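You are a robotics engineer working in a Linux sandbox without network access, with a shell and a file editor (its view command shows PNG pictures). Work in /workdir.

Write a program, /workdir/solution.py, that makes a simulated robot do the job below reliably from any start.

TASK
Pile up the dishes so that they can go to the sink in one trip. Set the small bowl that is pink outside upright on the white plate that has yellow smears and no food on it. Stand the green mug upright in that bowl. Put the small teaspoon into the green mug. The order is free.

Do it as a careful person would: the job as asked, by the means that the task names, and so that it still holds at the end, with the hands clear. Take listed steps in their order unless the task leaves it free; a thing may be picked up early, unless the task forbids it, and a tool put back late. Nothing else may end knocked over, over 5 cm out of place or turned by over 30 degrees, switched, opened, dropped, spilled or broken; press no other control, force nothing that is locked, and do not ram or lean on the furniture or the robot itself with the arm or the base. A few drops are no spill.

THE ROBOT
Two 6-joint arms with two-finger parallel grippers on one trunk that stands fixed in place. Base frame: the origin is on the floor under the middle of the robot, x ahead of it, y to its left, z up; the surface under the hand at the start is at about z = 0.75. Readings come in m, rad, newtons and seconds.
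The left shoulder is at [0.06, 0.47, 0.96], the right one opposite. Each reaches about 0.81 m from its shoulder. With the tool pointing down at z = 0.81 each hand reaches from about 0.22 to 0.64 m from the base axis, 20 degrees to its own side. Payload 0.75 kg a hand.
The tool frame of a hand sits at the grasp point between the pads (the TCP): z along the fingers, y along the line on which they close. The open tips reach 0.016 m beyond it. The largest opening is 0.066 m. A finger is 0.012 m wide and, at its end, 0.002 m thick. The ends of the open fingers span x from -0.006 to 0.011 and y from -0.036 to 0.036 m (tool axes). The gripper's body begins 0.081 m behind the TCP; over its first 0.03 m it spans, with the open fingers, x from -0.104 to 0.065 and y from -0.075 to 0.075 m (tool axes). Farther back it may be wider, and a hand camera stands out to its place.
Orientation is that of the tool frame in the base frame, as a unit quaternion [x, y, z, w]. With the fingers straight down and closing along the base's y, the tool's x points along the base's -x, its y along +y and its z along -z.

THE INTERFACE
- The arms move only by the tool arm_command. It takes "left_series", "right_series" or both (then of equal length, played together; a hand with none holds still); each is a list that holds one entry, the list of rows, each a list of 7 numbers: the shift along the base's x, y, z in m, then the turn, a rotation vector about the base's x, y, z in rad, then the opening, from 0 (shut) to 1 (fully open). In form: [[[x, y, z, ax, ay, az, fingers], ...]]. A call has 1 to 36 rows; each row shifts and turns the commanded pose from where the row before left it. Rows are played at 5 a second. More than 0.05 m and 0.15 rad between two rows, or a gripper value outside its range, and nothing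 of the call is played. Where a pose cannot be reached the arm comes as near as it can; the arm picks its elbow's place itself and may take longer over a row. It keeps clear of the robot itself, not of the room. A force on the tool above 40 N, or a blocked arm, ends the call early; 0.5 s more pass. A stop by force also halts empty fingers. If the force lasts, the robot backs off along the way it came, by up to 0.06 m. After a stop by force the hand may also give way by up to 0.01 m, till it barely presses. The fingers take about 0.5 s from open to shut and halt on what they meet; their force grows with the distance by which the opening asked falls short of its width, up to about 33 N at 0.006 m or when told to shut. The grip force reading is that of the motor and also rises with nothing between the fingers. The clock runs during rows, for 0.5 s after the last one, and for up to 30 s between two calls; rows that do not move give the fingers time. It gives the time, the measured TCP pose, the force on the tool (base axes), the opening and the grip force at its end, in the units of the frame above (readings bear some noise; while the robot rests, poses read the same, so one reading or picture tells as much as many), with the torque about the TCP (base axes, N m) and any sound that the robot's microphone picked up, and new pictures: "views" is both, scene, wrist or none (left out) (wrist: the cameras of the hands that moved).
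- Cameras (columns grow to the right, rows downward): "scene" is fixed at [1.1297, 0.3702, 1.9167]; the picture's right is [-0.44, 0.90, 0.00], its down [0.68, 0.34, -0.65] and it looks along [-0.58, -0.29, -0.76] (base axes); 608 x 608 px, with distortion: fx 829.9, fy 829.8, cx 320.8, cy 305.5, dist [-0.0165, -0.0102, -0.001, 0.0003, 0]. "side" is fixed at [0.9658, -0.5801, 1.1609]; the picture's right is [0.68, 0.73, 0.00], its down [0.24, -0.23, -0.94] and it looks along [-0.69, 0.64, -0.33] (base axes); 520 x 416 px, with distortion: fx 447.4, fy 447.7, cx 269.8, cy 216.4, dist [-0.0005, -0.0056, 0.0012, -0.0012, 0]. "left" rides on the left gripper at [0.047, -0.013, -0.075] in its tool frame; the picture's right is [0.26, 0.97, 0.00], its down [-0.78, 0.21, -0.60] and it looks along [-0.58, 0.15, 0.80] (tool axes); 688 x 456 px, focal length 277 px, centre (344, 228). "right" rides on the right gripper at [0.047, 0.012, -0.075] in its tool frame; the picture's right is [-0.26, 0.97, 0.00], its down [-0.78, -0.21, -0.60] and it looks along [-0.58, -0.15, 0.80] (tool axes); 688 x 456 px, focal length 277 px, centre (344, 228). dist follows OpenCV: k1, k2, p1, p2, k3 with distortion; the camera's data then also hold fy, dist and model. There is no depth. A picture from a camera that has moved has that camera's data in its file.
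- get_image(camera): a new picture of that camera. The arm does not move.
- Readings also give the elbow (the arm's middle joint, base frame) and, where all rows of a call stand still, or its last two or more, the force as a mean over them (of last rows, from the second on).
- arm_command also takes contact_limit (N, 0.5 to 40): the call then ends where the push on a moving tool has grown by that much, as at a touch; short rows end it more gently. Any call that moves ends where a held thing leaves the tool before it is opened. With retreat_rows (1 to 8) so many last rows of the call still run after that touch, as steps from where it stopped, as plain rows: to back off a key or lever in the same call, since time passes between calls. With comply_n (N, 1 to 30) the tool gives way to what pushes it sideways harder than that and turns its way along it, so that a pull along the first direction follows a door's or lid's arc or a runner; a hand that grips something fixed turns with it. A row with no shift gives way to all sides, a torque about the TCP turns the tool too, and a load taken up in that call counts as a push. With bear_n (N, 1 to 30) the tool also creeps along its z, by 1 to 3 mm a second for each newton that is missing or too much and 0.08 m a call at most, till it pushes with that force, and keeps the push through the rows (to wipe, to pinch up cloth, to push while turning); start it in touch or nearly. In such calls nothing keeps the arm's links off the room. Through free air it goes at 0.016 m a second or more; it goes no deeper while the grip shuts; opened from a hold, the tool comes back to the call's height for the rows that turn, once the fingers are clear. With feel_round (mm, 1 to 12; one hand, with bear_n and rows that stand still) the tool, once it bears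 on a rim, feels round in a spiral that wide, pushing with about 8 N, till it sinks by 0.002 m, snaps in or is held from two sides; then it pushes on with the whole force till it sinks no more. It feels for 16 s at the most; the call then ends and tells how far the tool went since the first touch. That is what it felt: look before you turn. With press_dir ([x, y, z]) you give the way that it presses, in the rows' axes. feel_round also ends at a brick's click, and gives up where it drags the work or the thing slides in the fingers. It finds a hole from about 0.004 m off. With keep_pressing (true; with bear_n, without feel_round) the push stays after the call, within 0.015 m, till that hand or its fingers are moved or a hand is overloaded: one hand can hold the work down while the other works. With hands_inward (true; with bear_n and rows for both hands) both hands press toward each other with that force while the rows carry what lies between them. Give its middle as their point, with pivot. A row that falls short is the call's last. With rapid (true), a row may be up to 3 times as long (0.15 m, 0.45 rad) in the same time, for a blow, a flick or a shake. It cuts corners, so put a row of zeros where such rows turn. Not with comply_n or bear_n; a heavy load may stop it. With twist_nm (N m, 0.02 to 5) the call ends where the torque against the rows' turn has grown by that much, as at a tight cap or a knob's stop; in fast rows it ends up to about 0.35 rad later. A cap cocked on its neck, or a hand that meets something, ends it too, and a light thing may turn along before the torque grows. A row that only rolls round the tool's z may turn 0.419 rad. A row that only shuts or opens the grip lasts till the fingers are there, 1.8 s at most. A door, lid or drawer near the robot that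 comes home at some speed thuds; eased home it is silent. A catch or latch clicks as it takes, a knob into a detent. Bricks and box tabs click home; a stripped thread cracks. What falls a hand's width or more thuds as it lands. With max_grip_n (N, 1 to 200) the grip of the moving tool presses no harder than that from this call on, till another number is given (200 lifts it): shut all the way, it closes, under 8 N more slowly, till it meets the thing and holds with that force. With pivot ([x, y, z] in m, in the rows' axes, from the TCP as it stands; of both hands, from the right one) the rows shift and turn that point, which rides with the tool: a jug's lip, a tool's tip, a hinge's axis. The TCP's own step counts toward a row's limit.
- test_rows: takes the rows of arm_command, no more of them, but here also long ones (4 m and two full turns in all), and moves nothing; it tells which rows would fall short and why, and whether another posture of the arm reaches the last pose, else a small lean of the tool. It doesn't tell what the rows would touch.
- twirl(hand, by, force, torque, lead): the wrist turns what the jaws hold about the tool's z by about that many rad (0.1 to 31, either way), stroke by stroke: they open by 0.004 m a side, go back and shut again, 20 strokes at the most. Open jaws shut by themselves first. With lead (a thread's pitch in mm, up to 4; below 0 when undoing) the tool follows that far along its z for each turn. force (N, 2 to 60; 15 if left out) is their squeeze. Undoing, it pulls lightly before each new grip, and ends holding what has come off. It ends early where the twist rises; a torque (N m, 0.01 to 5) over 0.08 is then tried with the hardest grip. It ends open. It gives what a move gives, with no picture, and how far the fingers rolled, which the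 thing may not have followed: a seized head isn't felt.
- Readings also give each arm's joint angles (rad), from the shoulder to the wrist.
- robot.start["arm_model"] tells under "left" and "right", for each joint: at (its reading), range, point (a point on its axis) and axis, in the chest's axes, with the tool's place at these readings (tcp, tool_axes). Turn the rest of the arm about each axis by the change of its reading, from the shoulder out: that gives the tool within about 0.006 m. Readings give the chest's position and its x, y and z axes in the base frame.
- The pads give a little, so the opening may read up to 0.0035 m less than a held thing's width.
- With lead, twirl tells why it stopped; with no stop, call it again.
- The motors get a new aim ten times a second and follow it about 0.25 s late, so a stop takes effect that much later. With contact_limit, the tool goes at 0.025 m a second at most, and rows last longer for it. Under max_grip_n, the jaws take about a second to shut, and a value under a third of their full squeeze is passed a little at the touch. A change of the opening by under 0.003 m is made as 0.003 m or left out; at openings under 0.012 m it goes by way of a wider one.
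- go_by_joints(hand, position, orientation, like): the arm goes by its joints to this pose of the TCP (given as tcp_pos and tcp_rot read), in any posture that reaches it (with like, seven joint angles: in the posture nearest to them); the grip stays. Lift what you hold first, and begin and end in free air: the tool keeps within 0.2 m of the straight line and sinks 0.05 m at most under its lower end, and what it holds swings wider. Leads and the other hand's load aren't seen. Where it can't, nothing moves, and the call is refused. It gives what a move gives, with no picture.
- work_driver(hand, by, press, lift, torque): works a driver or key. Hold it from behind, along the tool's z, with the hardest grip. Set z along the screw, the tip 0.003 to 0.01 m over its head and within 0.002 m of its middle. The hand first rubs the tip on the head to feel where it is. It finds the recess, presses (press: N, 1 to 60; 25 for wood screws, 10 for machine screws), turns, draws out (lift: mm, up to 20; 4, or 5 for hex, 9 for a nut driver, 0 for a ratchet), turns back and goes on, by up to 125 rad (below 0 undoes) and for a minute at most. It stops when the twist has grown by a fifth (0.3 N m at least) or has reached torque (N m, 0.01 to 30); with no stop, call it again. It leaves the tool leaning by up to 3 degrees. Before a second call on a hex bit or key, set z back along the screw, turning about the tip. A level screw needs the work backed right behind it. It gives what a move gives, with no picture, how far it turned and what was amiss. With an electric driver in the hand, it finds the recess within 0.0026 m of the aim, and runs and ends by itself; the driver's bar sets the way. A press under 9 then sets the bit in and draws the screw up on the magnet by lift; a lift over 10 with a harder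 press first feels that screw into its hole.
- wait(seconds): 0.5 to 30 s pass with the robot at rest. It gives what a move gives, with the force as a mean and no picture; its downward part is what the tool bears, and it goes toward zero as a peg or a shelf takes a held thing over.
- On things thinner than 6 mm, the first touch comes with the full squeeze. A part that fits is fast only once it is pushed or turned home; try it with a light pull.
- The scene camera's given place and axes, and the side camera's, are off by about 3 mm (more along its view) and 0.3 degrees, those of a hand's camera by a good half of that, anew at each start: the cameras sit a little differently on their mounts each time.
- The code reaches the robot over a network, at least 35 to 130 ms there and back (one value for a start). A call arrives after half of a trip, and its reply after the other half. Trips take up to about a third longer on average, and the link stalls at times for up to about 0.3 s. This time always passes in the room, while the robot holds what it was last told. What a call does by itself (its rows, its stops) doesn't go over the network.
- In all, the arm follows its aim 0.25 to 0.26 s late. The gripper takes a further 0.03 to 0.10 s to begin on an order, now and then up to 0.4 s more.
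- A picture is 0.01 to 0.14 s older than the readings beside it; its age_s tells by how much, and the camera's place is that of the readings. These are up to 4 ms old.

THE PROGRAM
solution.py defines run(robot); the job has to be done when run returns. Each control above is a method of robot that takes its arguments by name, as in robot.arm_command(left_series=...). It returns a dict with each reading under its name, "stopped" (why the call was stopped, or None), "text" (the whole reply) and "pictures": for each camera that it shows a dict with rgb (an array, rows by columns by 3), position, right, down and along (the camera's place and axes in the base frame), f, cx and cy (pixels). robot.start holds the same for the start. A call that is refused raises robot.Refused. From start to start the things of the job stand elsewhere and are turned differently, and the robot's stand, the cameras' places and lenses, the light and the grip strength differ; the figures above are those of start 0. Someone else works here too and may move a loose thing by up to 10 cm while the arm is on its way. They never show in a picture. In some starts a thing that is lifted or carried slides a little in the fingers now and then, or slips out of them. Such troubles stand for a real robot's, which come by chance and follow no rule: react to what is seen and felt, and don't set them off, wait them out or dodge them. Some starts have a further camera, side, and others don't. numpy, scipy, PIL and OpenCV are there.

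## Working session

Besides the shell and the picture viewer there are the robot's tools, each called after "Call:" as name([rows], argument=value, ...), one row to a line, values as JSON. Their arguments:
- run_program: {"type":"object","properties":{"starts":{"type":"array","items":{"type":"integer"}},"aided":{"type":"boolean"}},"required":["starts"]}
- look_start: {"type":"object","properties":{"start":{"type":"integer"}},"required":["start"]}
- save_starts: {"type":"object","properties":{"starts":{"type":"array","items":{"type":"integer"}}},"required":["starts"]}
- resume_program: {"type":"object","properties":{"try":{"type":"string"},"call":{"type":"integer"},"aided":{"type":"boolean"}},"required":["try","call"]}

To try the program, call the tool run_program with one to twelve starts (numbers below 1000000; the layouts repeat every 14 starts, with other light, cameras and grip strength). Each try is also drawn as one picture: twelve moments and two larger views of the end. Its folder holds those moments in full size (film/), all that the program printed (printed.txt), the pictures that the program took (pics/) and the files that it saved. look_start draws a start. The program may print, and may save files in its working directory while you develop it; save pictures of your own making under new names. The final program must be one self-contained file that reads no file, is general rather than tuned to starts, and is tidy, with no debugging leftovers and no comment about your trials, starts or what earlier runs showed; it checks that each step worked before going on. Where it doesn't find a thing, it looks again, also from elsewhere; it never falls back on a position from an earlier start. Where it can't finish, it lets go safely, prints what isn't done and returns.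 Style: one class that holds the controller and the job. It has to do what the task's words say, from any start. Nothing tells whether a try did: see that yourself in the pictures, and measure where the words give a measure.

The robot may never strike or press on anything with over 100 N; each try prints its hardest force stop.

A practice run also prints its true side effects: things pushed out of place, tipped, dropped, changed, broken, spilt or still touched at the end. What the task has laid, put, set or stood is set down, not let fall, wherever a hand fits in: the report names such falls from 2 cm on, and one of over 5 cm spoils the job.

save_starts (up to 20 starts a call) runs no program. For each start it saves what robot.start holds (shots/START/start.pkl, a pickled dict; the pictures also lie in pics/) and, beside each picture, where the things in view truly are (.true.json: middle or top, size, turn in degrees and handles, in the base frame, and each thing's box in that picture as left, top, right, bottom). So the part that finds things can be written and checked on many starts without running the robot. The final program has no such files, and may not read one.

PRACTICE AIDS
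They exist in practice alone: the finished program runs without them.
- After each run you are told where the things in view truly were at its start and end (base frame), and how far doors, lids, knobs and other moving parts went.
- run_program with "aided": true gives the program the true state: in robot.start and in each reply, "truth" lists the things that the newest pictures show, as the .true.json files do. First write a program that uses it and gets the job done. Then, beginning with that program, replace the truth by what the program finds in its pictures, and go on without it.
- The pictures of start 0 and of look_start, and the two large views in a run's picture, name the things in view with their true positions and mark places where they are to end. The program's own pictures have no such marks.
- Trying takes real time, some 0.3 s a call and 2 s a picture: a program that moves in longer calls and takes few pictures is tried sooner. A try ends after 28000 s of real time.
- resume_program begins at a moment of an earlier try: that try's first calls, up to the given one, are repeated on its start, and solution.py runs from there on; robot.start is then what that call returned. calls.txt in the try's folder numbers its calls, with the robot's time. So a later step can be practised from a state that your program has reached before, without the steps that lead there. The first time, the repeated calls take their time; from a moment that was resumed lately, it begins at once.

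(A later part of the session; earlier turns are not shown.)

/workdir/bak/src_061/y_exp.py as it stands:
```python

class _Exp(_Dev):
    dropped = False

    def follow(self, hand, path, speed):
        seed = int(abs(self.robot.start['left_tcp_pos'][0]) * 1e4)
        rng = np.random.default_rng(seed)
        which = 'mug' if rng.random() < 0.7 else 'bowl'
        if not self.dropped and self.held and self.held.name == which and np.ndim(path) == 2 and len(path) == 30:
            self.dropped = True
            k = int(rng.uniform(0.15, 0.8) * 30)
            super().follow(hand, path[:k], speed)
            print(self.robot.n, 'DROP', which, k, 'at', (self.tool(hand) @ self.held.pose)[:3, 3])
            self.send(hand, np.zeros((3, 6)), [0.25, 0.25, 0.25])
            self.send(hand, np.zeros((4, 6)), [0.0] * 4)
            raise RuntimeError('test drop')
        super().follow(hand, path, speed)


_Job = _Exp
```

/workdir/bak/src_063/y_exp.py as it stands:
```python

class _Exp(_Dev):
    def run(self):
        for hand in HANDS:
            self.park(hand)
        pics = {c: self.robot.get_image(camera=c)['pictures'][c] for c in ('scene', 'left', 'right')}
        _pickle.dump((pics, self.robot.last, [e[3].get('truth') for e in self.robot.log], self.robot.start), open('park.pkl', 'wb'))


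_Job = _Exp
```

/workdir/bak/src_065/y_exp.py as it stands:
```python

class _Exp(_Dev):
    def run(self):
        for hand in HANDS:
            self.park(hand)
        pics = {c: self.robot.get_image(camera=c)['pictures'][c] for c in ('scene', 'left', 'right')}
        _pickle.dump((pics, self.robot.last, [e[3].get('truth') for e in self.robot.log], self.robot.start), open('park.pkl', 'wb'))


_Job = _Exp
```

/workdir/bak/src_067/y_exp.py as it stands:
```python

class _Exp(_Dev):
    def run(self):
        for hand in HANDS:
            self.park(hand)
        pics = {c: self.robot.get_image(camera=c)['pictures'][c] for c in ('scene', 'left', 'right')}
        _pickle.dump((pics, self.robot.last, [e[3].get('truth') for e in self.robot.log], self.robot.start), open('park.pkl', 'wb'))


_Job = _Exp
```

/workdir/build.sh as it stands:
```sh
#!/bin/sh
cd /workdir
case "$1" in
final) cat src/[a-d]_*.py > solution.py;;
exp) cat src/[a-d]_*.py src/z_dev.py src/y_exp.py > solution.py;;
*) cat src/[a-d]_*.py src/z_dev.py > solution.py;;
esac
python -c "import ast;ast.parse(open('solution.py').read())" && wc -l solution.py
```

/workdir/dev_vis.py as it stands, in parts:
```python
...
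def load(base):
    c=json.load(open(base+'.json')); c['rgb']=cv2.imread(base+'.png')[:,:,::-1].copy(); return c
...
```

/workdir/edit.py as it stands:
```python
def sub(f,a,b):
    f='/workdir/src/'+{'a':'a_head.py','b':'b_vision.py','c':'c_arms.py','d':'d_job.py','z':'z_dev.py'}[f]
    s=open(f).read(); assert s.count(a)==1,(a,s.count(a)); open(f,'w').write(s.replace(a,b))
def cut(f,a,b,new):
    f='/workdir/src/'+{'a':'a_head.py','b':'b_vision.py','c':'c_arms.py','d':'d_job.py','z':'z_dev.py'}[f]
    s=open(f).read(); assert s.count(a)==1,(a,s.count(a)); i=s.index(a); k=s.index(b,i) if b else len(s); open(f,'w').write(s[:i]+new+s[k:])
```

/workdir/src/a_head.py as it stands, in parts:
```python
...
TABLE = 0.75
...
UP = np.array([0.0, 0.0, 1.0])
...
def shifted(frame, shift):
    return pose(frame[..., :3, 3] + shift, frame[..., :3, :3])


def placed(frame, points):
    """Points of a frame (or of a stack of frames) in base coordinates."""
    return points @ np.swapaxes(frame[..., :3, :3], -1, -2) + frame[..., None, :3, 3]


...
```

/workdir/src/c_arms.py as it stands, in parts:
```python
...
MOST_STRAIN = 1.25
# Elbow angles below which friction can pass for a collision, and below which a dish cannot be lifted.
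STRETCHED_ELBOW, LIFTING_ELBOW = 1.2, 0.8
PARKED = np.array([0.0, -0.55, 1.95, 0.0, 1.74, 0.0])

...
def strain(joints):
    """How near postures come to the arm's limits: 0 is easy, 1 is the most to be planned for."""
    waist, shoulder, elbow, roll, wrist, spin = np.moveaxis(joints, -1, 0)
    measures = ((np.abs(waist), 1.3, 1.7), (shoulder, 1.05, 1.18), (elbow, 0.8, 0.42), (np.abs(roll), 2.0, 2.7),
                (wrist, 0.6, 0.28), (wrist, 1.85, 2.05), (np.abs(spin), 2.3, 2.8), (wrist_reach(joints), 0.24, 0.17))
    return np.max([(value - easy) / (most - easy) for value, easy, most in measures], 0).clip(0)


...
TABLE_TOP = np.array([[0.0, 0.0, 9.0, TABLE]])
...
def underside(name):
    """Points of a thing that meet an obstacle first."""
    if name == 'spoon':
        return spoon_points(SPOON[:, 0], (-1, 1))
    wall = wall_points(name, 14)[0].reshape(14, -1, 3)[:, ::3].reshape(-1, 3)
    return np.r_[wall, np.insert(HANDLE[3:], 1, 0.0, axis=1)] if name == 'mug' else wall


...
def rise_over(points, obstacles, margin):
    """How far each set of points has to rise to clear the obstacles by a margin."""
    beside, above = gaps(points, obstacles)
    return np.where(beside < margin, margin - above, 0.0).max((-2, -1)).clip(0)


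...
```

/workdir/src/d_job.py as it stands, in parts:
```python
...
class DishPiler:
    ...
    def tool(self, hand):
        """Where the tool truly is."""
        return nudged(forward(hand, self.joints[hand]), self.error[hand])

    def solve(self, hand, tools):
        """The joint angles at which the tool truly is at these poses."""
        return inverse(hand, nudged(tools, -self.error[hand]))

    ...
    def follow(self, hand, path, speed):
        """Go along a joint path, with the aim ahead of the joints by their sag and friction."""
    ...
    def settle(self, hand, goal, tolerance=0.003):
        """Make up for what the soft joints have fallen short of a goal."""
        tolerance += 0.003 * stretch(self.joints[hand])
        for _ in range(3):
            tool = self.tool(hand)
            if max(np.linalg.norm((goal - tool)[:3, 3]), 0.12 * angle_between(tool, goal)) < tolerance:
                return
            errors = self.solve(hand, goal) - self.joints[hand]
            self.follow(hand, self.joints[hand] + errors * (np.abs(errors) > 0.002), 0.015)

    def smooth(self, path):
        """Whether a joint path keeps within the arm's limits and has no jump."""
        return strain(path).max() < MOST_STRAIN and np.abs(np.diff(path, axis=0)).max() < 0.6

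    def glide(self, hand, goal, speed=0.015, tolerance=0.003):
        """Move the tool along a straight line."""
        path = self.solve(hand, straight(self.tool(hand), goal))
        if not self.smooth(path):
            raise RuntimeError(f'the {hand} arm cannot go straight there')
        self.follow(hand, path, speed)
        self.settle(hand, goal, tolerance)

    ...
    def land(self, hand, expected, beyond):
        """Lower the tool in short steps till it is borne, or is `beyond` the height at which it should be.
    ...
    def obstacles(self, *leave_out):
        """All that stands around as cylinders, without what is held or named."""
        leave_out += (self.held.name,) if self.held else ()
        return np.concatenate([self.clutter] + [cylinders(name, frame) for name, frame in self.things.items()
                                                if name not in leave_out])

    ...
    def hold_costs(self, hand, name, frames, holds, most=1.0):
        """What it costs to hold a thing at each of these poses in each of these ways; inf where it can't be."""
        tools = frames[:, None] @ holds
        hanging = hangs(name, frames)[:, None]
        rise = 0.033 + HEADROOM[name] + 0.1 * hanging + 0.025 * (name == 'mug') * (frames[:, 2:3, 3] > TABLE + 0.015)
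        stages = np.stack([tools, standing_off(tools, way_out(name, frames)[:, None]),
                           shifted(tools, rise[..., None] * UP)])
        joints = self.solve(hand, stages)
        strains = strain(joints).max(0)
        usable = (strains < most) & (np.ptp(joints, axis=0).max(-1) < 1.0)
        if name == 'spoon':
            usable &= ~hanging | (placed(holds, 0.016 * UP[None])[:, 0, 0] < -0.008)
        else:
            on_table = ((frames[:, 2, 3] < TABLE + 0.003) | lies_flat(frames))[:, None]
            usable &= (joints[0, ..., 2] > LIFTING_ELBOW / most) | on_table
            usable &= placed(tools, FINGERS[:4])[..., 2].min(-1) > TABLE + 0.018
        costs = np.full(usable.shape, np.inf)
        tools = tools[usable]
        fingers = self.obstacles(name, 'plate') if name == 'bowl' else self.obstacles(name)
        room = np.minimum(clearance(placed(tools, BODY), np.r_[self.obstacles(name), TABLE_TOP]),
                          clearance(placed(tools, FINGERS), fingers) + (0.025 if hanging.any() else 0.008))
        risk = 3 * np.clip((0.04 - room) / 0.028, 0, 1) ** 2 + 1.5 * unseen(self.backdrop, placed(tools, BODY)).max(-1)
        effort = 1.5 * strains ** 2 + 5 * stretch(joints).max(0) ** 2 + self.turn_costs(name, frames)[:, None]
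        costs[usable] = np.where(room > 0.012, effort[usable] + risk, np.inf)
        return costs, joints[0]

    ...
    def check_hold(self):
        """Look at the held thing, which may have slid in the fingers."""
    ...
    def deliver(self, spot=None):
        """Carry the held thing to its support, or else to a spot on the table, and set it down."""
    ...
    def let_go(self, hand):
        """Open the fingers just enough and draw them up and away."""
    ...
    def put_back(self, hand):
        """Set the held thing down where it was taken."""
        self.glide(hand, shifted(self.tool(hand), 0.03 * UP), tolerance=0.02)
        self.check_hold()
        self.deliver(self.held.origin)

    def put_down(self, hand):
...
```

Call:
resume_program(try="067_start283", call=57, aided=true)

```text
start 283: the program ran to its end; ended at 131 s after 22 calls; force stops 1, the hardest at 40 N; side effects: shelf mug was dropped, not set down; mug was let fall 10 cm into its place; picture: runs/069_start283/film.png
truly, at the start (base frame, m): small bowl middle [0.277, 0.179, 0.781], turned -153.0 degrees; curry plate middle [0.366, -0.136, 0.764], turned 12.0 degrees; mug middle [0.504, 0.168, 0.797], turned 166.0 degrees; teaspoon middle [0.636, -0.207, 0.757], turned -174.0 degrees; toothpick holder middle [0.279, -0.311, 0.764], turned -46.0 degrees; holder cap middle [0.255, -0.334, 0.764], turned -49.0 degrees; tumbler middle [0.53, 0.345, 0.796], turned -90.0 degrees
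truly, at the end (base frame, m): small bowl middle [0.37, -0.138, 0.786], turned -121.0 degrees; curry plate middle [0.366, -0.136, 0.764], turned 12.0 degrees; mug middle [0.368, -0.13, 0.821], turned 94.0 degrees; teaspoon middle [0.636, -0.207, 0.757], turned -174.0 degrees; jug lid middle [0.482, -0.552, 0.97], turned 28.0 degrees; water jug middle [0.46, -0.564, 0.859], turned 28.0 degrees; holder cap middle [0.255, -0.334, 0.764], turned -49.0 degrees; toothpick holder middle [0.279, -0.311, 0.764], turned -46.0 degrees; yoghurt plate middle [0.296, -0.655, 0.764], turned -15.0 degrees; jug lid middle [0.551, -0.72, 0.997], turned 2.0 degrees; tumbler middle [0.53, 0.345, 0.796], turned -90.0 degrees
                                                                                                                                                                                                                                                                                                                                                                                                                                                                                                                                                                                                                                                                                                                                                                                                                                                                                                                                                                                                                                                                                                                                                                                                                                                                                                                                                                                                                                                                                                                                                                                                                                                                                                                                                  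                                                                                                                                                                                                                                                                                                                                                                                                                                                                                                                                                                                                                                                                                                                                                                           
TILTS {'b': 0, 'p': 0, 'm': 4, 's': 0}
END calls 22 clock 130.9 cpu 2
```

```bash
cd /workdir && cat runs/069_start283/printed.txt | grep -v '^\s*$' | cut -c1-200; python - <<'E'
import pickle, numpy as np
log,_=pickle.load(open('runs/069_start283/log.pkl','rb'))
print(log[0][3]['text'][:1500])
E
```

```text
[-1.131  1.093  0.248 -0.106  1.276  0.141]
3 90s look l S:bmp W: e[-1, 2, -2] r[1.7, -1.2, -5.1] g0.0062 m* (0.366 -0.143 0.855 t1)[-6 7 3 T2]
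Trouble: test
   4 2 [-1.131  1.094  0.246] [ 0.333 -0.158  0.939] [-4.3, 8.6, -0.1]
   5 2 [-1.131  1.094  0.246] [ 0.333 -0.158  0.939] [-3.4, 7.8, -0.7]
   6 2 [-1.131  1.094  0.244] [ 0.333 -0.158  0.94 ] [-2.2, 7.2, -0.3]
   7 13 [-1.131  1.103  0.218] [ 0.333 -0.158  0.943] [0.8, 1.2, -3.8]
   8 16 [-1.131  1.073  0.307] [ 0.333 -0.16   0.935] [0.5, -3.1, -7.4]
   9 8 [-1.131  1.061  0.368] [ 0.332 -0.159  0.922] [15.3, -32.5, -2.9]
   10 5 [-1.131  1.051  0.401] [ 0.333 -0.159  0.918] [8.1, -18.4, -5.9]
11 STOPPED stopped in row 5 (left hand): the force on the tool passed its limit a
   11 5 [-1.131  1.038  0.456] [ 0.332 -0.157  0.909] [8.8, -18.4, 2.1]
   12 5 [-1.131  1.037  0.412] [ 0.332 -0.16   0.925] [-0.2, 1.5, -1.6]
   13 4 [-1.133  1.037  0.394] [ 0.331 -0.161  0.931] [4.4, -9.7, -3.2]
   14 1 [-1.133  1.066  0.241] [ 0.331 -0.162  0.962] [-5.1, 9.3, -1.8]
14 land [107.4 111.6 102.8  89.7  86.6  76.4  92.6  99.3 129.8]
22 131s SURVEY m (0.365 -0.156 0.777 t8)[-4 -0 0 T4] b (0.365 -0.135 0.755 t0)[-5 3 0 T0] p (0.362 -0.132 0.750 t0)[-4 4 -0 T0] s (0.631 -0.202 0.750 t0)[-5 5 0 T0]
TILTS {'b': 0, 'p': 0, 'm': 4, 's': 0}
END calls 22 clock 130.9 cpu 2
clock: 89.6
left_tcp_pos: [0.3343, -0.159, 0.9414]
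left_tcp_rot: [0.571, 0.777, -0.169, 0.203]
left_contact_force: [-3.9, 9.7, -1.3]
left_wrist_torque: [-0.39, 0.07, -0.01]
left_finger_gap: 0.0062
left_finger_force: 32.6
left_joint angles: [1.131, 1.093, 0.0, 0.248, 0.106, 1.276, -0.141]
left_elbow: [0.185, 0.2039, 1.0451]
right_tcp_pos: [0.2489, -0.4704, 1.0958]
right_tcp_rot: [0.002, 1.0, 0.0, 0.004]
right_contact_force: [0.3, 0.0, 0.6]
right_wrist_torque: [-0.01, -0.01, -0.02]
right_finger_gap: 0.0659
right_finger_force: 0.1
right_joint angles: [-0.002, -0.559, 0.0, 1.963, 0.0, 1.73, 0.002]
right_elbow: [-0.0489, -0.4699, 1.246]
left joints allow a turn about the tool's z of: [0.0, -0.175]
chest position: [0.0001, -0.0, 0.96]
chest axes: [[1.0, 0.0, 0.0], [0.0, 1.0, 0.0], [0.0, 0.0, 1.0]]
```

```bash
cd /workdir && cat > /tmp/e.py <<'E'
from edit import sub
sub('src/c_arms.py', '''# Elbow angles below which friction can pass for a collision, and below which a dish cannot be lifted.
STRETCHED_ELBOW, LIFTING_ELBOW = 1.2, 0.8
''', '''# Elbow angles below which friction can pass for a collision, a dish cannot be lifted, and it cannot be steered.
STRETCHED_ELBOW, LIFTING_ELBOW, STEERING_ELBOW = 1.2, 0.8, 0.63
''')
sub('src/d_job.py', '''            usable &= (joints[0, ..., 2] > LIFTING_ELBOW / most) | on_table
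''', '''            elbows = joints[..., 2] * most
            usable &= (elbows[0] > LIFTING_ELBOW) & (elbows.min(0) > STEERING_ELBOW) | on_table
''')
sub('src/d_job.py', '''        """Whether a joint path keeps within the arm's limits and has no jump."""
        return strain(path).max() < MOST_STRAIN and np.abs(np.diff(path, axis=0)).max() < 0.6
''', '''        """Whether a joint path has no jump and keeps within the arm's limits, or at least heads back into them."""
        strains = strain(path)
        return (strains[-1] < MOST_STRAIN and strains.max() <= max(MOST_STRAIN, strains[0])
                and np.abs(np.diff(path, axis=0)).max() < 0.6)
''')
sub('src/d_job.py', '''        self.glide(hand, shifted(self.tool(hand), 0.03 * UP), tolerance=0.02)
        self.check_hold()
        self.deliver(self.held.origin)
''', '''        above = shifted(self.tool(hand), 0.03 * UP)
        if self.solve(hand, above)[2] > STEERING_ELBOW:
            self.glide(hand, above, tolerance=0.02)
        self.check_hold()
        self.deliver(self.held.origin)
''')
sub('src/d_job.py', '''        tool = self.tool(hand)
        self.land(hand, tool[2, 3] + TABLE - placed(tool @ self.held.pose, underside(self.held.name))[:, 2].min(), 0.0)
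        self.let_go(hand)
''', '''        tool = self.tool(hand)
        points = placed(tool @ self.held.pose, underside(self.held.name))
        free = 1.0 - rise_over(points - UP, np.r_[self.obstacles(), TABLE_TOP], 0.0)
        table = tool[2, 3] + TABLE - points[:, 2].min()
        if free > 0.015:
            self.follow(hand, self.solve(hand, shifted(tool, (0.01 - free) * UP)), 0.01)
        if table + self.land(hand, table, 0.0) > tool[2, 3] - free + 0.015:
            raise RuntimeError(f'the {self.held.name} does not go down')
        self.let_go(hand)
''')
E
PYTHONPATH=/workdir python /tmp/e.py && ./build.sh exp
```

```text
Traceback (most recent call last):
  File "/tmp/e.py", line 2, in <module>
    sub('src/c_arms.py', '''# Elbow angles below which friction can pass for a collision, and below which a dish cannot be lifted.
    ~~~^^^^^^^^^^^^^^^^^^^^^^^^^^^^^^^^^^^^^^^^^^^^^^^^^^^^^^^^^^^^^^^^^^^^^^^^^^^^^^^^^^^^^^^^^^^^^^^^^^^^^^^^^^^^^^^^^^^^^^^^^^^
  File "/workdir/edit.py", line 2, in sub
    f='/workdir/src/'+{'a':'a_head.py','b':'b_vision.py','c':'c_arms.py','d':'d_job.py','z':'z_dev.py'}[f]
                      ~~~~~~~~~~~~~~~~~~~~~~~~~~~~~~~~~~~~~~~~~~~~~~~~~~~~~~~~~~~~~~~~~~~~~~~~~~~~~~~~~^^^
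KeyError: 'src/c_arms.py'
```

Call:
resume_program(try="067_start283", call=57, aided=true)

```text
start 283: the program ran to its end; ended at 128 s after 21 calls; force stops 1, the hardest at 40 N; side effects: shelf mug tipped; shelf mug was dropped, not set down; mug was let fall 11 cm into its place; picture: runs/070_start283/film.png
truly, at the start (base frame, m): small bowl middle [0.277, 0.179, 0.781], turned -153.0 degrees; curry plate middle [0.366, -0.136, 0.764], turned 12.0 degrees; mug middle [0.504, 0.168, 0.797], turned 166.0 degrees; teaspoon middle [0.636, -0.207, 0.757], turned -174.0 degrees; toothpick holder middle [0.279, -0.311, 0.764], turned -46.0 degrees; holder cap middle [0.255, -0.334, 0.764], turned -49.0 degrees; tumbler middle [0.53, 0.345, 0.796], turned -90.0 degrees
truly, at the end (base frame, m): small bowl middle [0.373, -0.141, 0.786], turned -120.0 degrees; curry plate middle [0.366, -0.136, 0.764], turned 12.0 degrees; mug middle [0.37, -0.14, 0.817], turned 100.0 degrees; teaspoon middle [0.636, -0.207, 0.757], turned -174.0 degrees; jug lid middle [0.482, -0.552, 0.97], turned 28.0 degrees; water jug middle [0.46, -0.564, 0.859], turned 28.0 degrees; holder cap middle [0.255, -0.334, 0.764], turned -49.0 degrees; toothpick holder middle [0.279, -0.311, 0.764], turned -46.0 degrees; yoghurt plate middle [0.296, -0.655, 0.764], turned -15.0 degrees; jug lid middle [0.551, -0.72, 0.997], turned 2.0 degrees; tumbler middle [0.53, 0.345, 0.796], turned -90.0 degrees
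                                                                                                                                                                                                                                                                                                                                                                                                                                                                                                                                                                                                                                                                                                                                                                                                                                                                                                                                                                                                                                                                                                                                                                                                                                                                                                                                                                                                                                                                                                                                                                                                                                                                                                                                                                                                                                                                                                                                                                                                                                                                                                                                                                                                                                                                                                                                                                                                                                                                                                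                            
TILTS {'b': 0, 'p': 0, 'm': 56, 's': 0}
END calls 21 clock 127.4 cpu 4
```

```bash
cd /workdir && cat runs/070_start283/printed.txt | grep -v '^\s*$' | cut -c1-200; sed -i "s/^_MODE = .*/_MODE = 'down'/" src/y_exp.py; ./build.sh exp
```

```text
[-1.129  1.089  0.257 -0.113  1.267  0.145]
3 90s look l S:bmp W: e[-1, -1, 1] r[2.4, -2.1, -5.4] g0.0051 m* (0.366 -0.152 0.854 t2)[-9 8 3 T9]
Trouble: test
   4 2 [-1.129  1.091  0.255] [ 0.333 -0.16   0.942] [-5.1, 10.1, -1.4]
   5 2 [-1.129  1.091  0.255] [ 0.333 -0.16   0.942] [-3.6, 8.6, -1.0]
   6 2 [-1.129  1.091  0.253] [ 0.333 -0.161  0.943] [-3.7, 8.0, -0.7]
   7 12 [-1.129  1.082  0.291] [ 0.334 -0.161  0.936] [-1.3, 3.3, -8.7]
   8 9 [-1.131  1.08   0.342] [ 0.333 -0.161  0.921] [16.1, -33.2, -5.9]
   9 6 [-1.131  1.061  0.372] [ 0.333 -0.161  0.924] [7.0, -15.4, -6.8]
   10 5 [-1.131  1.051  0.403] [ 0.333 -0.161  0.921] [16.8, -35.7, -1.4]
11 STOPPED stopped in row 4 (left hand): the force on the tool passed its limit a
   11 4 [-1.131  1.044  0.442] [ 0.332 -0.159  0.912] [8.4, -18.1, 1.2]
   12 4 [-1.133  1.042  0.314] [ 0.333 -0.164  0.958] [-0.9, 3.0, -1.1]
   13 1 [-1.134  1.072  0.223] [ 0.332 -0.164  0.967] [-2.6, 6.5, -1.7]
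13 land [105.8  99.9  84.5  88.1  84.6  76.6 121.2 131.2]
21 127s SURVEY b (0.368 -0.138 0.755 t0)[-5 3 -0 T0] p (0.362 -0.132 0.750 t0)[-4 4 -0 T0] m (0.337 -0.142 0.818 t123)[-43 -31 -40 T56] s (0.631 -0.202 0.750 t0)[-5 5 0 T0]
TILTS {'b': 0, 'p': 0, 'm': 56, 's': 0}
END calls 21 clock 127.4 cpu 4
2035 solution.py
```

Call:
resume_program(try="067_start283", call=57, aided=true)

```text
start 283: the program ran to its end; ended at 132 s after 23 calls; force stops 1, the hardest at 40 N; side effects: shelf mug tipped; shelf mug was dropped, not set down; mug was let fall 11 cm into its place; picture: runs/071_start283/film.png
truly, at the start (base frame, m): small bowl middle [0.277, 0.179, 0.781], turned -153.0 degrees; curry plate middle [0.366, -0.136, 0.764], turned 12.0 degrees; mug middle [0.504, 0.168, 0.797], turned 166.0 degrees; teaspoon middle [0.636, -0.207, 0.757], turned -174.0 degrees; toothpick holder middle [0.279, -0.311, 0.764], turned -46.0 degrees; holder cap middle [0.255, -0.334, 0.764], turned -49.0 degrees; tumbler middle [0.53, 0.345, 0.796], turned -90.0 degrees
truly, at the end (base frame, m): small bowl middle [0.371, -0.142, 0.786], turned -116.0 degrees; curry plate middle [0.366, -0.136, 0.764], turned 12.0 degrees; mug middle [0.371, -0.142, 0.816], turned 84.0 degrees; teaspoon middle [0.636, -0.207, 0.757], turned -174.0 degrees; jug lid middle [0.482, -0.552, 0.97], turned 28.0 degrees; water jug middle [0.46, -0.564, 0.859], turned 28.0 degrees; holder cap middle [0.255, -0.334, 0.764], turned -49.0 degrees; toothpick holder middle [0.279, -0.311, 0.764], turned -46.0 degrees; yoghurt plate middle [0.296, -0.655, 0.764], turned -15.0 degrees; jug lid middle [0.551, -0.72, 0.997], turned 2.0 degrees; tumbler middle [0.53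, 0.345, 0.796], turned -90.0 degrees
                                                                                                                                                                                                                                                                                                                                                                                                                                                                                                                                                                                                                                                                                                                                                                                                                                                                                                                                                                                                                                                                                                                                                                                                                                                                                                                                                                                                                                                                                                                                                                                                                                                                                                                                                                                                                                                                                                                                                                                                                                                                                                                                                                                                                                                                                                                                                                                                                                                          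                                                                  
TILTS {'b': 0, 'p': 0, 'm': 58, 's': 0}
END calls 23 clock 131.8 cpu 3
```

```bash
cd /workdir && cat runs/071_start283/printed.txt | grep -v '^\s*$' | cut -c1-200
```

```text
[-1.131  1.093  0.248 -0.106  1.276  0.141]
3 90s look l S:bmp W: e[-1, 2, -2] r[1.8, -1.1, -5.1] g0.0062 m* (0.365 -0.142 0.855 t2)[-6 7 3 T2]
   4 12 [-1.131  1.093  0.243] [ 0.332 -0.159  0.942] [1.5, -3.3, -3.8]
   5 13 [-1.131  1.084  0.314] [ 0.332 -0.159  0.925] [12.1, -24.9, -4.3]
   6 7 [-1.131  1.052  0.387] [ 0.332 -0.159  0.922] [15.6, -34.3, -3.4]
7 STOPPED stopped in row 5 (left hand): the force on the tool passed its limit a
   7 5 [-1.131  1.044  0.44 ] [ 0.331 -0.157  0.91 ] [8.8, -17.0, 1.0]
   8 6 [-1.133  1.038  0.337] [ 0.331 -0.162  0.95 ] [-6.4, 15.4, -6.8]
   9 1 [-1.133  1.056  0.236] [ 0.33  -0.161  0.971] [-3.9, 7.4, -1.3]
9 land [109.9  92.4  88.8  78.4 116.4 137.9]
Trouble: the left arm cannot go straight there
23 132s SURVEY b (0.366 -0.139 0.755 t0)[-5 3 -0 T0] p (0.362 -0.132 0.750 t0)[-4 4 -0 T0] m (0.338 -0.146 0.813 t120)[-43 -35 -43 T58] s (0.631 -0.203 0.750 t0)[-5 4 0 T0]
TILTS {'b': 0, 'p': 0, 'm': 58, 's': 0}
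END calls 23 clock 131.8 cpu 3
```

```bash
cd /workdir && sed -i "s#'src/c_arms.py'#'c'#; s#'src/d_job.py'#'d'#" /tmp/e.py && PYTHONPATH=/workdir python /tmp/e.py && sed -i "s/^_MODE = .*/_MODE = 'down'/" src/y_exp.py && ./build.sh exp && grep -c STEERING solution.py; python - <<'E'
import pickle, numpy as np
log,_=pickle.load(open('runs/071_start283/log.pkl','rb'))
print(log[7][3]['stopped']); print(np.round(np.sum(log[8][2]['left_series'][0],0),4)); print(np.round(log[8][2]['left_series'][0],4))
E
```

```text
2046 solution.py
3
stopped in row 5 (left hand): the force on the tool passed its limit at 40 N (the readings are from after the stop); the commanded pose is now the measured one
[-0.0021 -0.0041  0.0415 -0.0574 -0.0223 -0.0057  0.    ]
[[-0.0022 -0.003   0.0334 -0.0463 -0.0198 -0.0066  0.    ]
 [ 0.0001 -0.0004  0.0032 -0.0045 -0.0016 -0.      0.    ]
 [-0.0001  0.      0.0015 -0.0009  0.0003  0.0001  0.    ]
 [ 0.0001 -0.0003  0.0017 -0.0027 -0.0006  0.0004  0.    ]
 [ 0.     -0.0002  0.0013 -0.0021 -0.0004  0.0003  0.    ]
 [ 0.     -0.0001  0.0005 -0.0008 -0.0002  0.0001  0.    ]]
```

Call:
resume_program(try="067_start283", call=57, aided=true)

```text
start 283: the program ran to its end; ended at 181 s after 54 calls; force stops 18, the hardest at 40 N; side effects: none; picture: runs/072_start283/film.png
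truly, at the start (base frame, m): small bowl middle [0.277, 0.179, 0.781], turned -153.0 degrees; curry plate middle [0.366, -0.136, 0.764], turned 12.0 degrees; mug middle [0.504, 0.168, 0.797], turned 166.0 degrees; teaspoon middle [0.636, -0.207, 0.757], turned -174.0 degrees; toothpick holder middle [0.279, -0.311, 0.764], turned -46.0 degrees; holder cap middle [0.255, -0.334, 0.764], turned -49.0 degrees; tumbler middle [0.53, 0.345, 0.796], turned -90.0 degrees
truly, at the end (base frame, m): small bowl middle [0.374, -0.129, 0.786], turned -128.0 degrees; curry plate middle [0.366, -0.136, 0.764], turned 12.0 degrees; mug middle [0.378, -0.118, 0.819], turned 72.0 degrees; teaspoon middle [0.636, -0.207, 0.757], turned -174.0 degrees; jug lid middle [0.482, -0.552, 0.97], turned 28.0 degrees; water jug middle [0.46, -0.564, 0.859], turned 28.0 degrees; holder cap middle [0.255, -0.334, 0.764], turned -49.0 degrees; toothpick holder middle [0.279, -0.311, 0.764], turned -46.0 degrees; yoghurt plate middle [0.296, -0.655, 0.764], turned -15.0 degrees; jug lid middle [0.551, -0.72, 0.997], turned 2.0 degrees; tumbler middle [0.53, 0.345, 0.796], turned -90.0 degrees
                                                                                                                                                                                                                                                                                                                                                                                                                                                                                                                                                                                                                                                                                                                                                                                                                                                                                                                                                                                                                                                                                                                                                                                                                                                    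                                                                                                                                                                                                                                                                                                                                                                                                                                                                                                                                                                                                                                                                                                                                                                                                                                                                                                                                                                                                                                                                                                                                                                                                                                                                        
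TILTS {'b': 0, 'p': 0, 'm': 11, 's': 0}
END calls 54 clock 180.5 cpu 4
```

```bash
cd /workdir && cat runs/072_start283/printed.txt | grep -v '^\s*$' | cut -c1-200; sed -i "s/^_MODE = .*/_MODE = 'recover'/" src/y_exp.py; ./build.sh exp
```

```text
[-1.131  1.093  0.248 -0.106  1.276  0.141]
3 90s look l S:bmp W: e[-1, 2, -2] r[1.8, -1.1, -5.1] g0.0062 m* (0.365 -0.142 0.855 t2)[-6 7 3 T2]
4 STOPPED stopped in row 18 (left hand): the force on the tool passed its limit 
   4 26 [-1.131  1.091  0.37 ] [ 0.333 -0.158  0.902] [-11.5, 25.0, -4.5]
5 STOPPED stopped in row 18 (left hand): the force on the tool passed its limit 
   5 27 [-1.133  1.087  0.391] [ 0.331 -0.159  0.898] [4.4, -6.7, -4.3]
6 STOPPED stopped in row 24 (left hand): the force on the tool passed its limit 
   6 29 [-1.133  1.079  0.38 ] [ 0.331 -0.16   0.907] [8.0, -16.4, -0.1]
7 STOPPED stopped in row 21 (left hand): the force on the tool passed its limit 
   7 27 [-1.127  1.063  0.407] [ 0.335 -0.157  0.909] [8.5, -17.9, 1.0]
8 STOPPED stopped in row 16 (left hand): the force on the tool passed its limit 
   8 17 [-1.133  1.028  0.449] [ 0.332 -0.16   0.919] [3.9, -6.7, 1.7]
9 STOPPED stopped in row 8 (left hand): the force on the tool passed its limit a
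   9 8 [-1.133  1.028  0.478] [ 0.33  -0.158  0.909] [8.6, -17.5, 1.9]
Trouble: the left arm is held up
   10 2 [-1.133  1.028  0.48 ] [ 0.33  -0.158  0.908] [8.2, -16.6, 2.3]
12 116s look l S:bmp W: e[-1, 0, -2] r[1.2, -1.0, -5.0] g0.0051 m* (0.366 -0.157 0.823 t6)[-5 6 2 T8]
13 STOPPED stopped in row 28 (left hand): the force on the tool passed its limit 
   13 58 [-1.119  0.949  0.501] [ 0.343 -0.144  0.947] [-15.5, 31.6, -8.7]
14 STOPPED stopped in row 7 (left hand): the force on the tool passed its limit a
   14 36 [-1.119  0.949  0.527] [ 0.341 -0.143  0.938] [-9.7, 19.9, -7.1]
15 STOPPED stopped in row 6 (left hand): the force on the tool passed its limit a
   15 35 [-1.117  0.937  0.538] [ 0.343 -0.141  0.942] [-6.1, 11.9, -3.9]
16 STOPPED stopped in row 6 (left hand): the force on the tool passed its limit a
   16 35 [-1.119  0.937  0.55 ] [ 0.341 -0.141  0.938] [6.7, -14.8, 4.1]
17 STOPPED stopped in row 5 (left hand): the force on the tool passed its limit a
   17 34 [-1.115  0.93   0.546] [ 0.343 -0.139  0.944] [-15.7, 32.4, -8.5]
18 STOPPED stopped in row 7 (left hand): the force on the tool passed its limit a
   18 35 [-1.121  0.925  0.588] [ 0.34  -0.141  0.934] [-1.3, 2.8, -0.8]
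   19 2 [-1.121  0.925  0.588] [ 0.34  -0.141  0.934] [-1.8, 3.1, -0.4]
21 133s look l S:bmp W: e[-2, 0, -3] r[1.3, -1.3, -5.1] g0.0050 m* (0.378 -0.137 0.849 t8)[-4 5 2 T10]
22 STOPPED stopped in row 9 (left hand): the force on the tool passed its limit a
   22 35 [-1.112  0.92   0.572] [ 0.345 -0.135  0.94 ] [-12.4, 24.3, -7.6]
23 STOPPED stopped in row 5 (left hand): the force on the tool passed its limit a
   23 32 [-1.114  0.909  0.583] [ 0.345 -0.136  0.944] [1.3, -3.9, 0.4]
24 STOPPED stopped in row 7 (left hand): the force on the tool passed its limit a
   24 32 [-1.108  0.89   0.623] [ 0.348 -0.13   0.942] [-13.5, 27.7, -8.1]
25 STOPPED stopped in row 6 (left hand): the force on the tool passed its limit a
   25 30 [-1.107  0.876  0.644] [ 0.349 -0.127  0.943] [-16.2, 30.5, -9.3]
26 STOPPED stopped in row 6 (left hand): the force on the tool passed its limit a
   26 30 [-1.105  0.862  0.674] [ 0.351 -0.124  0.942] [-14.9, 30.4, -9.0]
27 STOPPED stopped in row 5 (left hand): the force on the tool passed its limit a
   27 29 [-1.101  0.85   0.698] [ 0.354 -0.119  0.941] [-14.2, 29.6, -9.1]
   28 2 [-1.103  0.852  0.693] [ 0.353 -0.121  0.942] [-14.1, 29.7, -9.0]
   29 7 [-1.103  0.852  0.78 ] [ 0.353 -0.121  0.916] [7.5, -14.9, 2.9]
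   30 2 [-1.101  0.853  0.785] [ 0.355 -0.121  0.914] [6.5, -12.3, 3.6]
50 land [79.3 78.  72.2 71.2 69.7 66.  62.1 59.6 57.2 55.9 52.  49.  44.  39.6 36.  32.6 30.5 28.6 27.2 26.6 26.3 26.1]
54 180s SURVEY m (0.370 -0.127 0.770 t9)[-11 3 1 T11] b (0.369 -0.126 0.755 t0)[-5 3 0 T0] p (0.362 -0.132 0.750 t0)[-4 4 -0 T0] s (0.631 -0.202 0.750 t0)[-5 5 0 T0]
TILTS {'b': 0, 'p': 0, 'm': 11, 's': 0}
END calls 54 clock 180.5 cpu 4
2046 solution.py
```

Call:
resume_program(try="067_start283", call=57, aided=true)

```text
start 283: the program ran to its end; ended at 167 s after 53 calls; force stops 16, the hardest at 40 N; side effects: none; picture: runs/073_start283/film.png
truly, at the start (base frame, m): small bowl middle [0.277, 0.179, 0.781], turned -153.0 degrees; curry plate middle [0.366, -0.136, 0.764], turned 12.0 degrees; mug middle [0.504, 0.168, 0.797], turned 166.0 degrees; teaspoon middle [0.636, -0.207, 0.757], turned -174.0 degrees; toothpick holder middle [0.279, -0.311, 0.764], turned -46.0 degrees; holder cap middle [0.255, -0.334, 0.764], turned -49.0 degrees; tumbler middle [0.53, 0.345, 0.796], turned -90.0 degrees
truly, at the end (base frame, m): small bowl middle [0.376, -0.127, 0.786], turned -126.0 degrees; curry plate middle [0.366, -0.136, 0.764], turned 12.0 degrees; mug middle [0.375, -0.115, 0.819], turned 94.0 degrees; teaspoon middle [0.636, -0.207, 0.757], turned -174.0 degrees; jug lid middle [0.482, -0.552, 0.97], turned 28.0 degrees; water jug middle [0.46, -0.564, 0.859], turned 28.0 degrees; holder cap middle [0.255, -0.334, 0.764], turned -49.0 degrees; toothpick holder middle [0.279, -0.311, 0.764], turned -46.0 degrees; yoghurt plate middle [0.296, -0.655, 0.764], turned -15.0 degrees; jug lid middle [0.551, -0.72, 0.997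], turned 2.0 degrees; tumbler middle [0.53, 0.345, 0.796], turned -90.0 degrees
                                                                                                                                                                                                                                                                                                                                                                                                                                                                                                                                                                                                                                                                                                                                                                                                                                                                                                                                                                                                                                                                                                                                                                                                                                                                                                                                                                                                                                                                                                                                                                                                                                                                                                                                                                                                                                                                                                                                                                                                                                                                                                                                                                                                                                                                                                                                                                                                               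                                                                                                              
TILTS {'b': 0, 'p': 0, 'm': 9, 's': 0}
END calls 53 clock 167.1 cpu 5
```

```bash
cd /workdir && cat runs/073_start283/printed.txt | grep -v '^\s*$' | cut -c1-200; sed -i "s/^_MODE = .*/_MODE = 'whole'/" src/y_exp.py; ./build.sh exp
```

```text
[-1.131  1.093  0.248 -0.106  1.276  0.141]
3 90s look l S:bmp W: e[-1, 2, -2] r[1.9, -1.1, -5.1] g0.0062 m* (0.365 -0.143 0.855 t1)[-6 7 3 T2]
Trouble: test
   4 2 [-1.131  1.094  0.246] [ 0.333 -0.158  0.939] [-4.3, 8.6, -0.1]
6 92s look l S:bmp W: e[-2, 2, -2] r[1.1, -1.0, -5.1] g0.0062 m* (0.366 -0.146 0.855 t1)[-3 6 1 T2]
7 STOPPED stopped in row 16 (left hand): the force on the tool passed its limit 
   7 50 [-1.121  1.075  0.396] [ 0.339 -0.15   0.901] [10.4, -19.2, 0.6]
8 STOPPED stopped in row 19 (left hand): the force on the tool passed its limit 
   8 50 [-1.126  1.047  0.398] [ 0.336 -0.152  0.919] [10.1, -20.8, -0.8]
9 STOPPED stopped in row 15 (left hand): the force on the tool passed its limit 
   9 46 [-1.124  1.038  0.382] [ 0.338 -0.151  0.93 ] [-11.4, 24.3, -6.9]
10 STOPPED stopped in row 17 (left hand): the force on the tool passed its limit 
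   10 48 [-1.121  0.981  0.468] [ 0.339 -0.15   0.94 ] [-14.4, 31.5, -7.4]
11 STOPPED stopped in row 6 (left hand): the force on the tool passed its limit a
   11 38 [-1.121  0.977  0.494] [ 0.339 -0.148  0.934] [-12.3, 23.7, -7.3]
12 STOPPED stopped in row 6 (left hand): the force on the tool passed its limit a
   12 36 [-1.121  0.969  0.497] [ 0.34  -0.147  0.938] [-4.7, 9.7, -3.0]
   13 2 [-1.121  0.969  0.497] [ 0.34  -0.147  0.938] [-4.8, 9.1, -3.7]
15 113s look l S:bmp W: e[-2, 2, -3] r[0.9, -1.2, -5.2] g0.0062 m* (0.374 -0.134 0.854 t2)[-4 6 2 T2]
16 STOPPED stopped in row 7 (left hand): the force on the tool passed its limit a
   16 36 [-1.115  0.955  0.515] [ 0.344 -0.143  0.939] [-15.4, 30.9, -9.2]
17 STOPPED stopped in row 6 (left hand): the force on the tool passed its limit a
   17 36 [-1.119  0.951  0.531] [ 0.341 -0.145  0.937] [3.5, -6.8, -0.3]
18 STOPPED stopped in row 6 (left hand): the force on the tool passed its limit a
   18 35 [-1.114  0.941  0.55 ] [ 0.344 -0.142  0.937] [-3.1, 7.8, -3.1]
19 STOPPED stopped in row 5 (left hand): the force on the tool passed its limit a
   19 34 [-1.114  0.941  0.545] [ 0.345 -0.142  0.939] [3.9, -7.2, 1.9]
20 STOPPED stopped in row 5 (left hand): the force on the tool passed its limit a
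   20 34 [-1.114  0.935  0.559] [ 0.344 -0.141  0.938] [0.0, -0.2, -0.2]
21 STOPPED stopped in row 6 (left hand): the force on the tool passed its limit a
   21 33 [-1.112  0.93   0.574] [ 0.346 -0.139  0.936] [-13.7, 27.5, -9.0]
   22 2 [-1.112  0.93   0.574] [ 0.346 -0.139  0.936] [-12.6, 26.2, -8.4]
23 STOPPED stopped in row 6 (left hand): the force on the tool passed its limit a
   23 8 [-1.108  0.93   0.616] [ 0.348 -0.138  0.923] [-12.5, 25.7, -7.4]
24 STOPPED stopped in row 5 (left hand): the force on the tool passed its limit a
   24 6 [-1.114  0.929  0.635] [ 0.345 -0.141  0.918] [-2.2, 4.1, -4.1]
25 STOPPED stopped in row 4 (left hand): the force on the tool passed its limit a
   25 4 [-1.114  0.929  0.648] [ 0.344 -0.14   0.914] [2.8, -7.0, -0.4]
   26 3 [-1.112  0.929  0.641] [ 0.346 -0.14   0.917] [14.0, -27.0, -2.0]
27 STOPPED stopped in row 3 (left hand): the force on the tool passed its limit a
   27 3 [-1.112  0.927  0.661] [ 0.346 -0.139  0.912] [3.9, -7.7, -0.4]
   28 2 [-1.112  0.927  0.639] [ 0.347 -0.141  0.919] [-9.5, 17.1, -9.9]
   29 3 [-1.11   0.927  0.663] [ 0.347 -0.14   0.912] [-6.5, 14.4, -8.5]
   30 2 [-1.11   0.927  0.67 ] [ 0.347 -0.139  0.909] [-8.9, 18.5, -8.0]
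   31 2 [-1.11   0.927  0.682] [ 0.347 -0.14   0.906] [6.5, -15.7, 2.5]
   32 2 [-1.11   0.927  0.695] [ 0.347 -0.14   0.902] [-2.6, 1.9, -2.7]
   33 2 [-1.11   0.929  0.696] [ 0.347 -0.14   0.901] [6.1, -13.3, 2.4]
   34 2 [-1.11   0.929  0.714] [ 0.347 -0.139  0.895] [6.4, -15.0, 1.6]
   35 2 [-1.11   0.929  0.723] [ 0.347 -0.14   0.893] [5.6, -13.4, 3.4]
   36 2 [-1.11   0.929  0.733] [ 0.347 -0.14   0.89 ] [5.9, -11.5, 2.2]
   37 2 [-1.11   0.929  0.749] [ 0.346 -0.139  0.885] [5.0, -12.0, 1.5]
   38 2 [-1.11   0.929  0.756] [ 0.347 -0.14   0.883] [6.1, -14.2, 3.5]
   39 2 [-1.11   0.929  0.766] [ 0.347 -0.14   0.881] [5.8, -12.8, 3.0]
   40 2 [-1.11   0.93   0.768] [ 0.347 -0.14   0.88 ] [4.8, -9.4, 4.5]
   41 2 [-1.11   0.93   0.773] [ 0.347 -0.141  0.879] [2.8, -7.6, 4.6]
   42 2 [-1.11   0.93   0.789] [ 0.347 -0.14   0.874] [4.7, -7.3, 4.2]
   43 2 [-1.11   0.934  0.794] [ 0.347 -0.14   0.87 ] [0.4, -3.5, 4.0]
   44 2 [-1.11   0.939  0.796] [ 0.347 -0.14   0.867] [2.5, -5.7, 4.5]
   45 2 [-1.11   0.942  0.799] [ 0.348 -0.141  0.865] [1.9, -4.4, 5.1]
49 land [87.1 80.4 89.  80.9 79.  75.  71.3 70.5 65.1 62.8 59.8 54.9 53.2 49.7 49.9 48.2 43.1 40.4 36.9 34.3 31.5 30.6 30.2 28.7]
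53 167s SURVEY m (0.371 -0.128 0.771 t6)[-5 1 1 T9] b (0.371 -0.124 0.755 t0)[-5 3 0 T0] p (0.363 -0.132 0.750 t0)[-3 4 -0 T0] s (0.631 -0.202 0.750 t0)[-5 5 0 T0]
TILTS {'b': 0, 'p': 0, 'm': 9, 's': 0}
END calls 53 clock 167.1 cpu 5
2046 solution.py
```

Call:
resume_program(try="067_start283", call=54, aided=true)

```text
start 283: the program ran to its end; ended at 324 s after 142 calls; force stops 1, the hardest at 40 N; side effects: none; picture: runs/074_start283/film.png
truly, at the start (base frame, m): small bowl middle [0.277, 0.179, 0.781], turned -153.0 degrees; curry plate middle [0.366, -0.136, 0.764], turned 12.0 degrees; mug middle [0.504, 0.168, 0.797], turned 166.0 degrees; teaspoon middle [0.636, -0.207, 0.757], turned -174.0 degrees; toothpick holder middle [0.279, -0.311, 0.764], turned -46.0 degrees; holder cap middle [0.255, -0.334, 0.764], turned -49.0 degrees; tumbler middle [0.53, 0.345, 0.796], turned -90.0 degrees
truly, at the end (base frame, m): small bowl middle [0.372, -0.139, 0.786], turned -121.0 degrees; curry plate middle [0.366, -0.136, 0.764], turned 12.0 degrees; mug middle [0.373, -0.131, 0.822], turned 89.0 degrees; teaspoon middle [0.379, -0.16, 0.843], turned 111.0 degrees; jug lid middle [0.482, -0.552, 0.97], turned 28.0 degrees; water jug middle [0.46, -0.564, 0.859], turned 28.0 degrees; holder cap middle [0.255, -0.334, 0.764], turned -49.0 degrees; toothpick holder middle [0.279, -0.311, 0.764], turned -46.0 degrees; yoghurt plate middle [0.296, -0.655, 0.764], turned -15.0 degrees; jug lid middle [0.551, -0.72, 0.997], turned 2.0 degrees; tumbler middle [0.53, 0.345, 0.796], turned -90.0 degrees
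                                                                                                                                                                                                                                                                                                                                                                                                                                                                                                                                                                                                                                                                                                                                                                                                                                                                                                                                                                                                                                                                                                                                                                                                                                                                                                                                                                                                                                                                                                                                                                                                                                                                                                                                                                                                                                                                                                                                                                                                                                                                                                                                                                                                                                                                                                                                                                                                                                                                                                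                         
TILTS {'b': 0, 'p': 0, 'm': 4, 's': 100}
END calls 142 clock 324.4 cpu 18
```

```bash
cd /workdir && cat runs/074_start283/printed.txt | grep -v '^\s*$' | cut -c1-200
```

```text
[-1.105  0.871  0.714 -0.243  0.929  0.335]
2 STOPPED stopped in row 12 (left hand): the force on the tool passed its limit 
   2 73 [-1.07   0.862  0.78 ] [ 0.365 -0.129  0.92 ] [-7.9, 13.4, -3.5]
10 110s look l S:bmp W: e[-1, 0, 1] r[1.4, -2.7, -4.8] g0.0051 m* (0.370 -0.174 0.868 t17)[-6 7 2 T20]
Trouble: the mug cannot be carried to its place
14 116s look l S:bmp W: e[-1, 0, 0] r[0.3, -2.5, -5.0] g0.0051 m* (0.369 -0.179 0.902 t20)[-4 6 2 T21]
18 129s look l S:bmp W: e[0, 5, 0] r[1.0, -2.0, -5.4] g0.0051 m* (0.518 0.176 0.778 t1)[-4 4 3 T2]
21 131s look l S:bmp W: e[0, 5, 0] r[1.1, -2.3, -5.4] g0.0051 m* (0.515 0.168 0.775 t1)[-3 4 3 T1]
25 134s look l S:bmp W: e[0, 5, 1] r[1.2, -2.6, -5.5] g0.0051 m* (0.516 0.168 0.770 t0)[-4 4 3 T1]
31 land [8.8 6.3 4.3 4.1 4.1]
35 150s SURVEY m (0.515 0.166 0.750 t0)[-5 3 0 T0] b (0.366 -0.134 0.755 t0)[-5 3 -0 T0] p (0.362 -0.132 0.750 t0)[-4 4 -0 T0] s (0.631 -0.203 0.750 t0)[-5 4 0 T0]
UNDONE ['mug', 'spoon']
PLAN mug left 4.19 direct elbow 1.62 tilt 40 40 
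38 156s look l S:bmp W: e[-1, 3, -6] r[2.7, -1.8, -4.4] g0.0422 m (0.515 0.166 0.750 t0)[-5 3 1 T0]
41 158s look l S:bmp W: e[-1, 3, -6] r[2.7, -1.8, -4.4] g0.0422 m (0.515 0.166 0.750 t0)[-5 3 1 T0]
45 162s look l S:bmp W: e[0, 1, -3] r[2.8, -0.6, -3.9] g0.0422 m (0.515 0.166 0.750 t0)[-6 3 0 T0]
50 168s look l S:bmp W: e[-1, 2, -3] r[2.9, -0.5, -4.2] g0.0069 m* (0.511 0.162 0.772 t1)[-6 -0 -4 T4]
53 175s look l S:bmp W: e[-2, 1, -1] r[2.1, -1.5, -4.0] g0.0069 m* (0.369 -0.148 0.864 t5)[-4 6 2 T7]
56 179s look l S:bmp W: e[-3, -1, -1] r[1.9, -1.9, -3.7] g0.0061 m* (0.372 -0.153 0.796 t6)[-3 6 2 T7]
   57 17 [-1.065  1.016  0.639] [ 0.4   -0.125  0.868] [-18.8, 32.4, -4.1]
   58 3 [-1.065  1.019  0.649] [ 0.4   -0.126  0.864] [3.3, -6.2, 3.4]
   59 3 [-1.065  1.019  0.656] [ 0.4   -0.126  0.862] [8.0, -13.4, 6.3]
   60 3 [-1.065  1.018  0.661] [ 0.4   -0.127  0.862] [5.6, -11.1, 7.7]
   61 1 [-1.065  1.018  0.66 ] [ 0.4   -0.126  0.862] [-12.6, 20.0, -0.9]
61 land [10.5  6.5  4.   4.   4.1]
66 202s SURVEY m (0.367 -0.151 0.775 t4)[-7 2 -1 T4] b (0.367 -0.136 0.755 t0)[-5 3 0 T0] p (0.362 -0.132 0.750 t0)[-4 4 -0 T0] s (0.631 -0.202 0.750 t0)[-5 5 0 T0]
UNDONE ['spoon']
PLAN spoon right 5.70 relay elbow 0.90 tilt 27 27 along -33 skew 0
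68 210s sight z0.849 s (0.633 -0.214 0.747 t2)[-3 -7 -3 T0]
70 212s sight z0.788 s (0.634 -0.212 0.741 t3)[-2 -5 -9 T0]
79 land [16.4 16.6 16.6 11.5  6.2  6.2  6.3  6.4]
80 222s sight z0.767 s (0.631 -0.212 0.748 t3)[-5 -5 -2 T0]
84 226s look r S:bmp W: e[0, 0, -3] r[0.0, 0.0, 0.0] g0.0062 s* (0.629 -0.214 0.764 t4)[-6 -4 -4 T1]
87 232s look r S:bmp W: e[0, 0, -3] r[0.0, 0.0, 0.0] g0.0062 s* (0.518 -0.250 0.777 t1)[-5 -2 -2 T5]
91 235s look r S:bmp W: e[0, 0, -3] r[0.0, 0.0, 0.0] g0.0062 s* (0.521 -0.250 0.772 t0)[-5 -2 -2 T4]
95 land [10.2  6.7  2.7 -1.4]
99 251s SURVEY m (0.367 -0.150 0.775 t4)[-7 2 -1 T4] b (0.367 -0.136 0.755 t0)[-5 3 0 T0] p (0.362 -0.132 0.750 t0)[-4 4 -0 T0] s (0.520 -0.240 0.750 t0)[-5 9 0 T5]
UNDONE ['spoon']
PLAN spoon right 2.04 direct elbow 1.20 tilt 0 72 along -33 skew 0
102 258s look r S:bmp W: e[-7, 2, -4] r[5.3, -2.9, 1.2] g0.0659 s (0.520 -0.240 0.750 t0)[-5 9 0 T5]
104 263s sight z0.855 s (0.522 -0.244 0.750 t2)[-3 5 0 T5]
106 266s sight z0.795 s (0.519 -0.249 0.746 t1)[-6 -0 -4 T5]
115 land [20.5 15.3 11.5  8.1  3.6  0.9  0.6  0.5  0.6]
116 275s sight z0.767 s (0.517 -0.251 0.747 t3)[-7 -2 -3 T5]
121 280s look r S:bmp W: e[-7, 2, -1] r[5.3, -2.9, 1.2] g0.0013 s* (0.519 -0.247 0.773 t3)[-12 -4 -7 T83]
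125 289s look r S:bmp W: e[-7, 2, -4] r[5.3, -2.9, 1.2] g0.0013 s* (0.376 -0.162 0.999 t72)[-4 -3 -4 T98]
129 293s look r S:bmp W: e[-7, 2, -4] r[5.3, -2.9, 1.2] g0.0013 s* (0.375 -0.161 0.958 t72)[-4 -4 -3 T98]
132 297s look r S:bmp W: e[-7, 2, -4] r[5.3, -2.9, 1.2] g0.0013 s* (0.376 -0.161 0.870 t72)[-4 -4 -3 T98]
134 land [ 1.8 -0.6]
138 311s SURVEY m (0.367 -0.151 0.775 t4)[-7 2 -1 T4] b (0.367 -0.136 0.755 t0)[-5 3 0 T0] p (0.362 -0.132 0.750 t0)[-4 4 -0 T0]
141 318s look r S:bmp W: e[-8, 3, -1] r[3.4, -3.2, 1.1] g0.0656 
UNDONE []
TILTS {'b': 0, 'p': 0, 'm': 4, 's': 100}
END calls 142 clock 324.4 cpu 18
```

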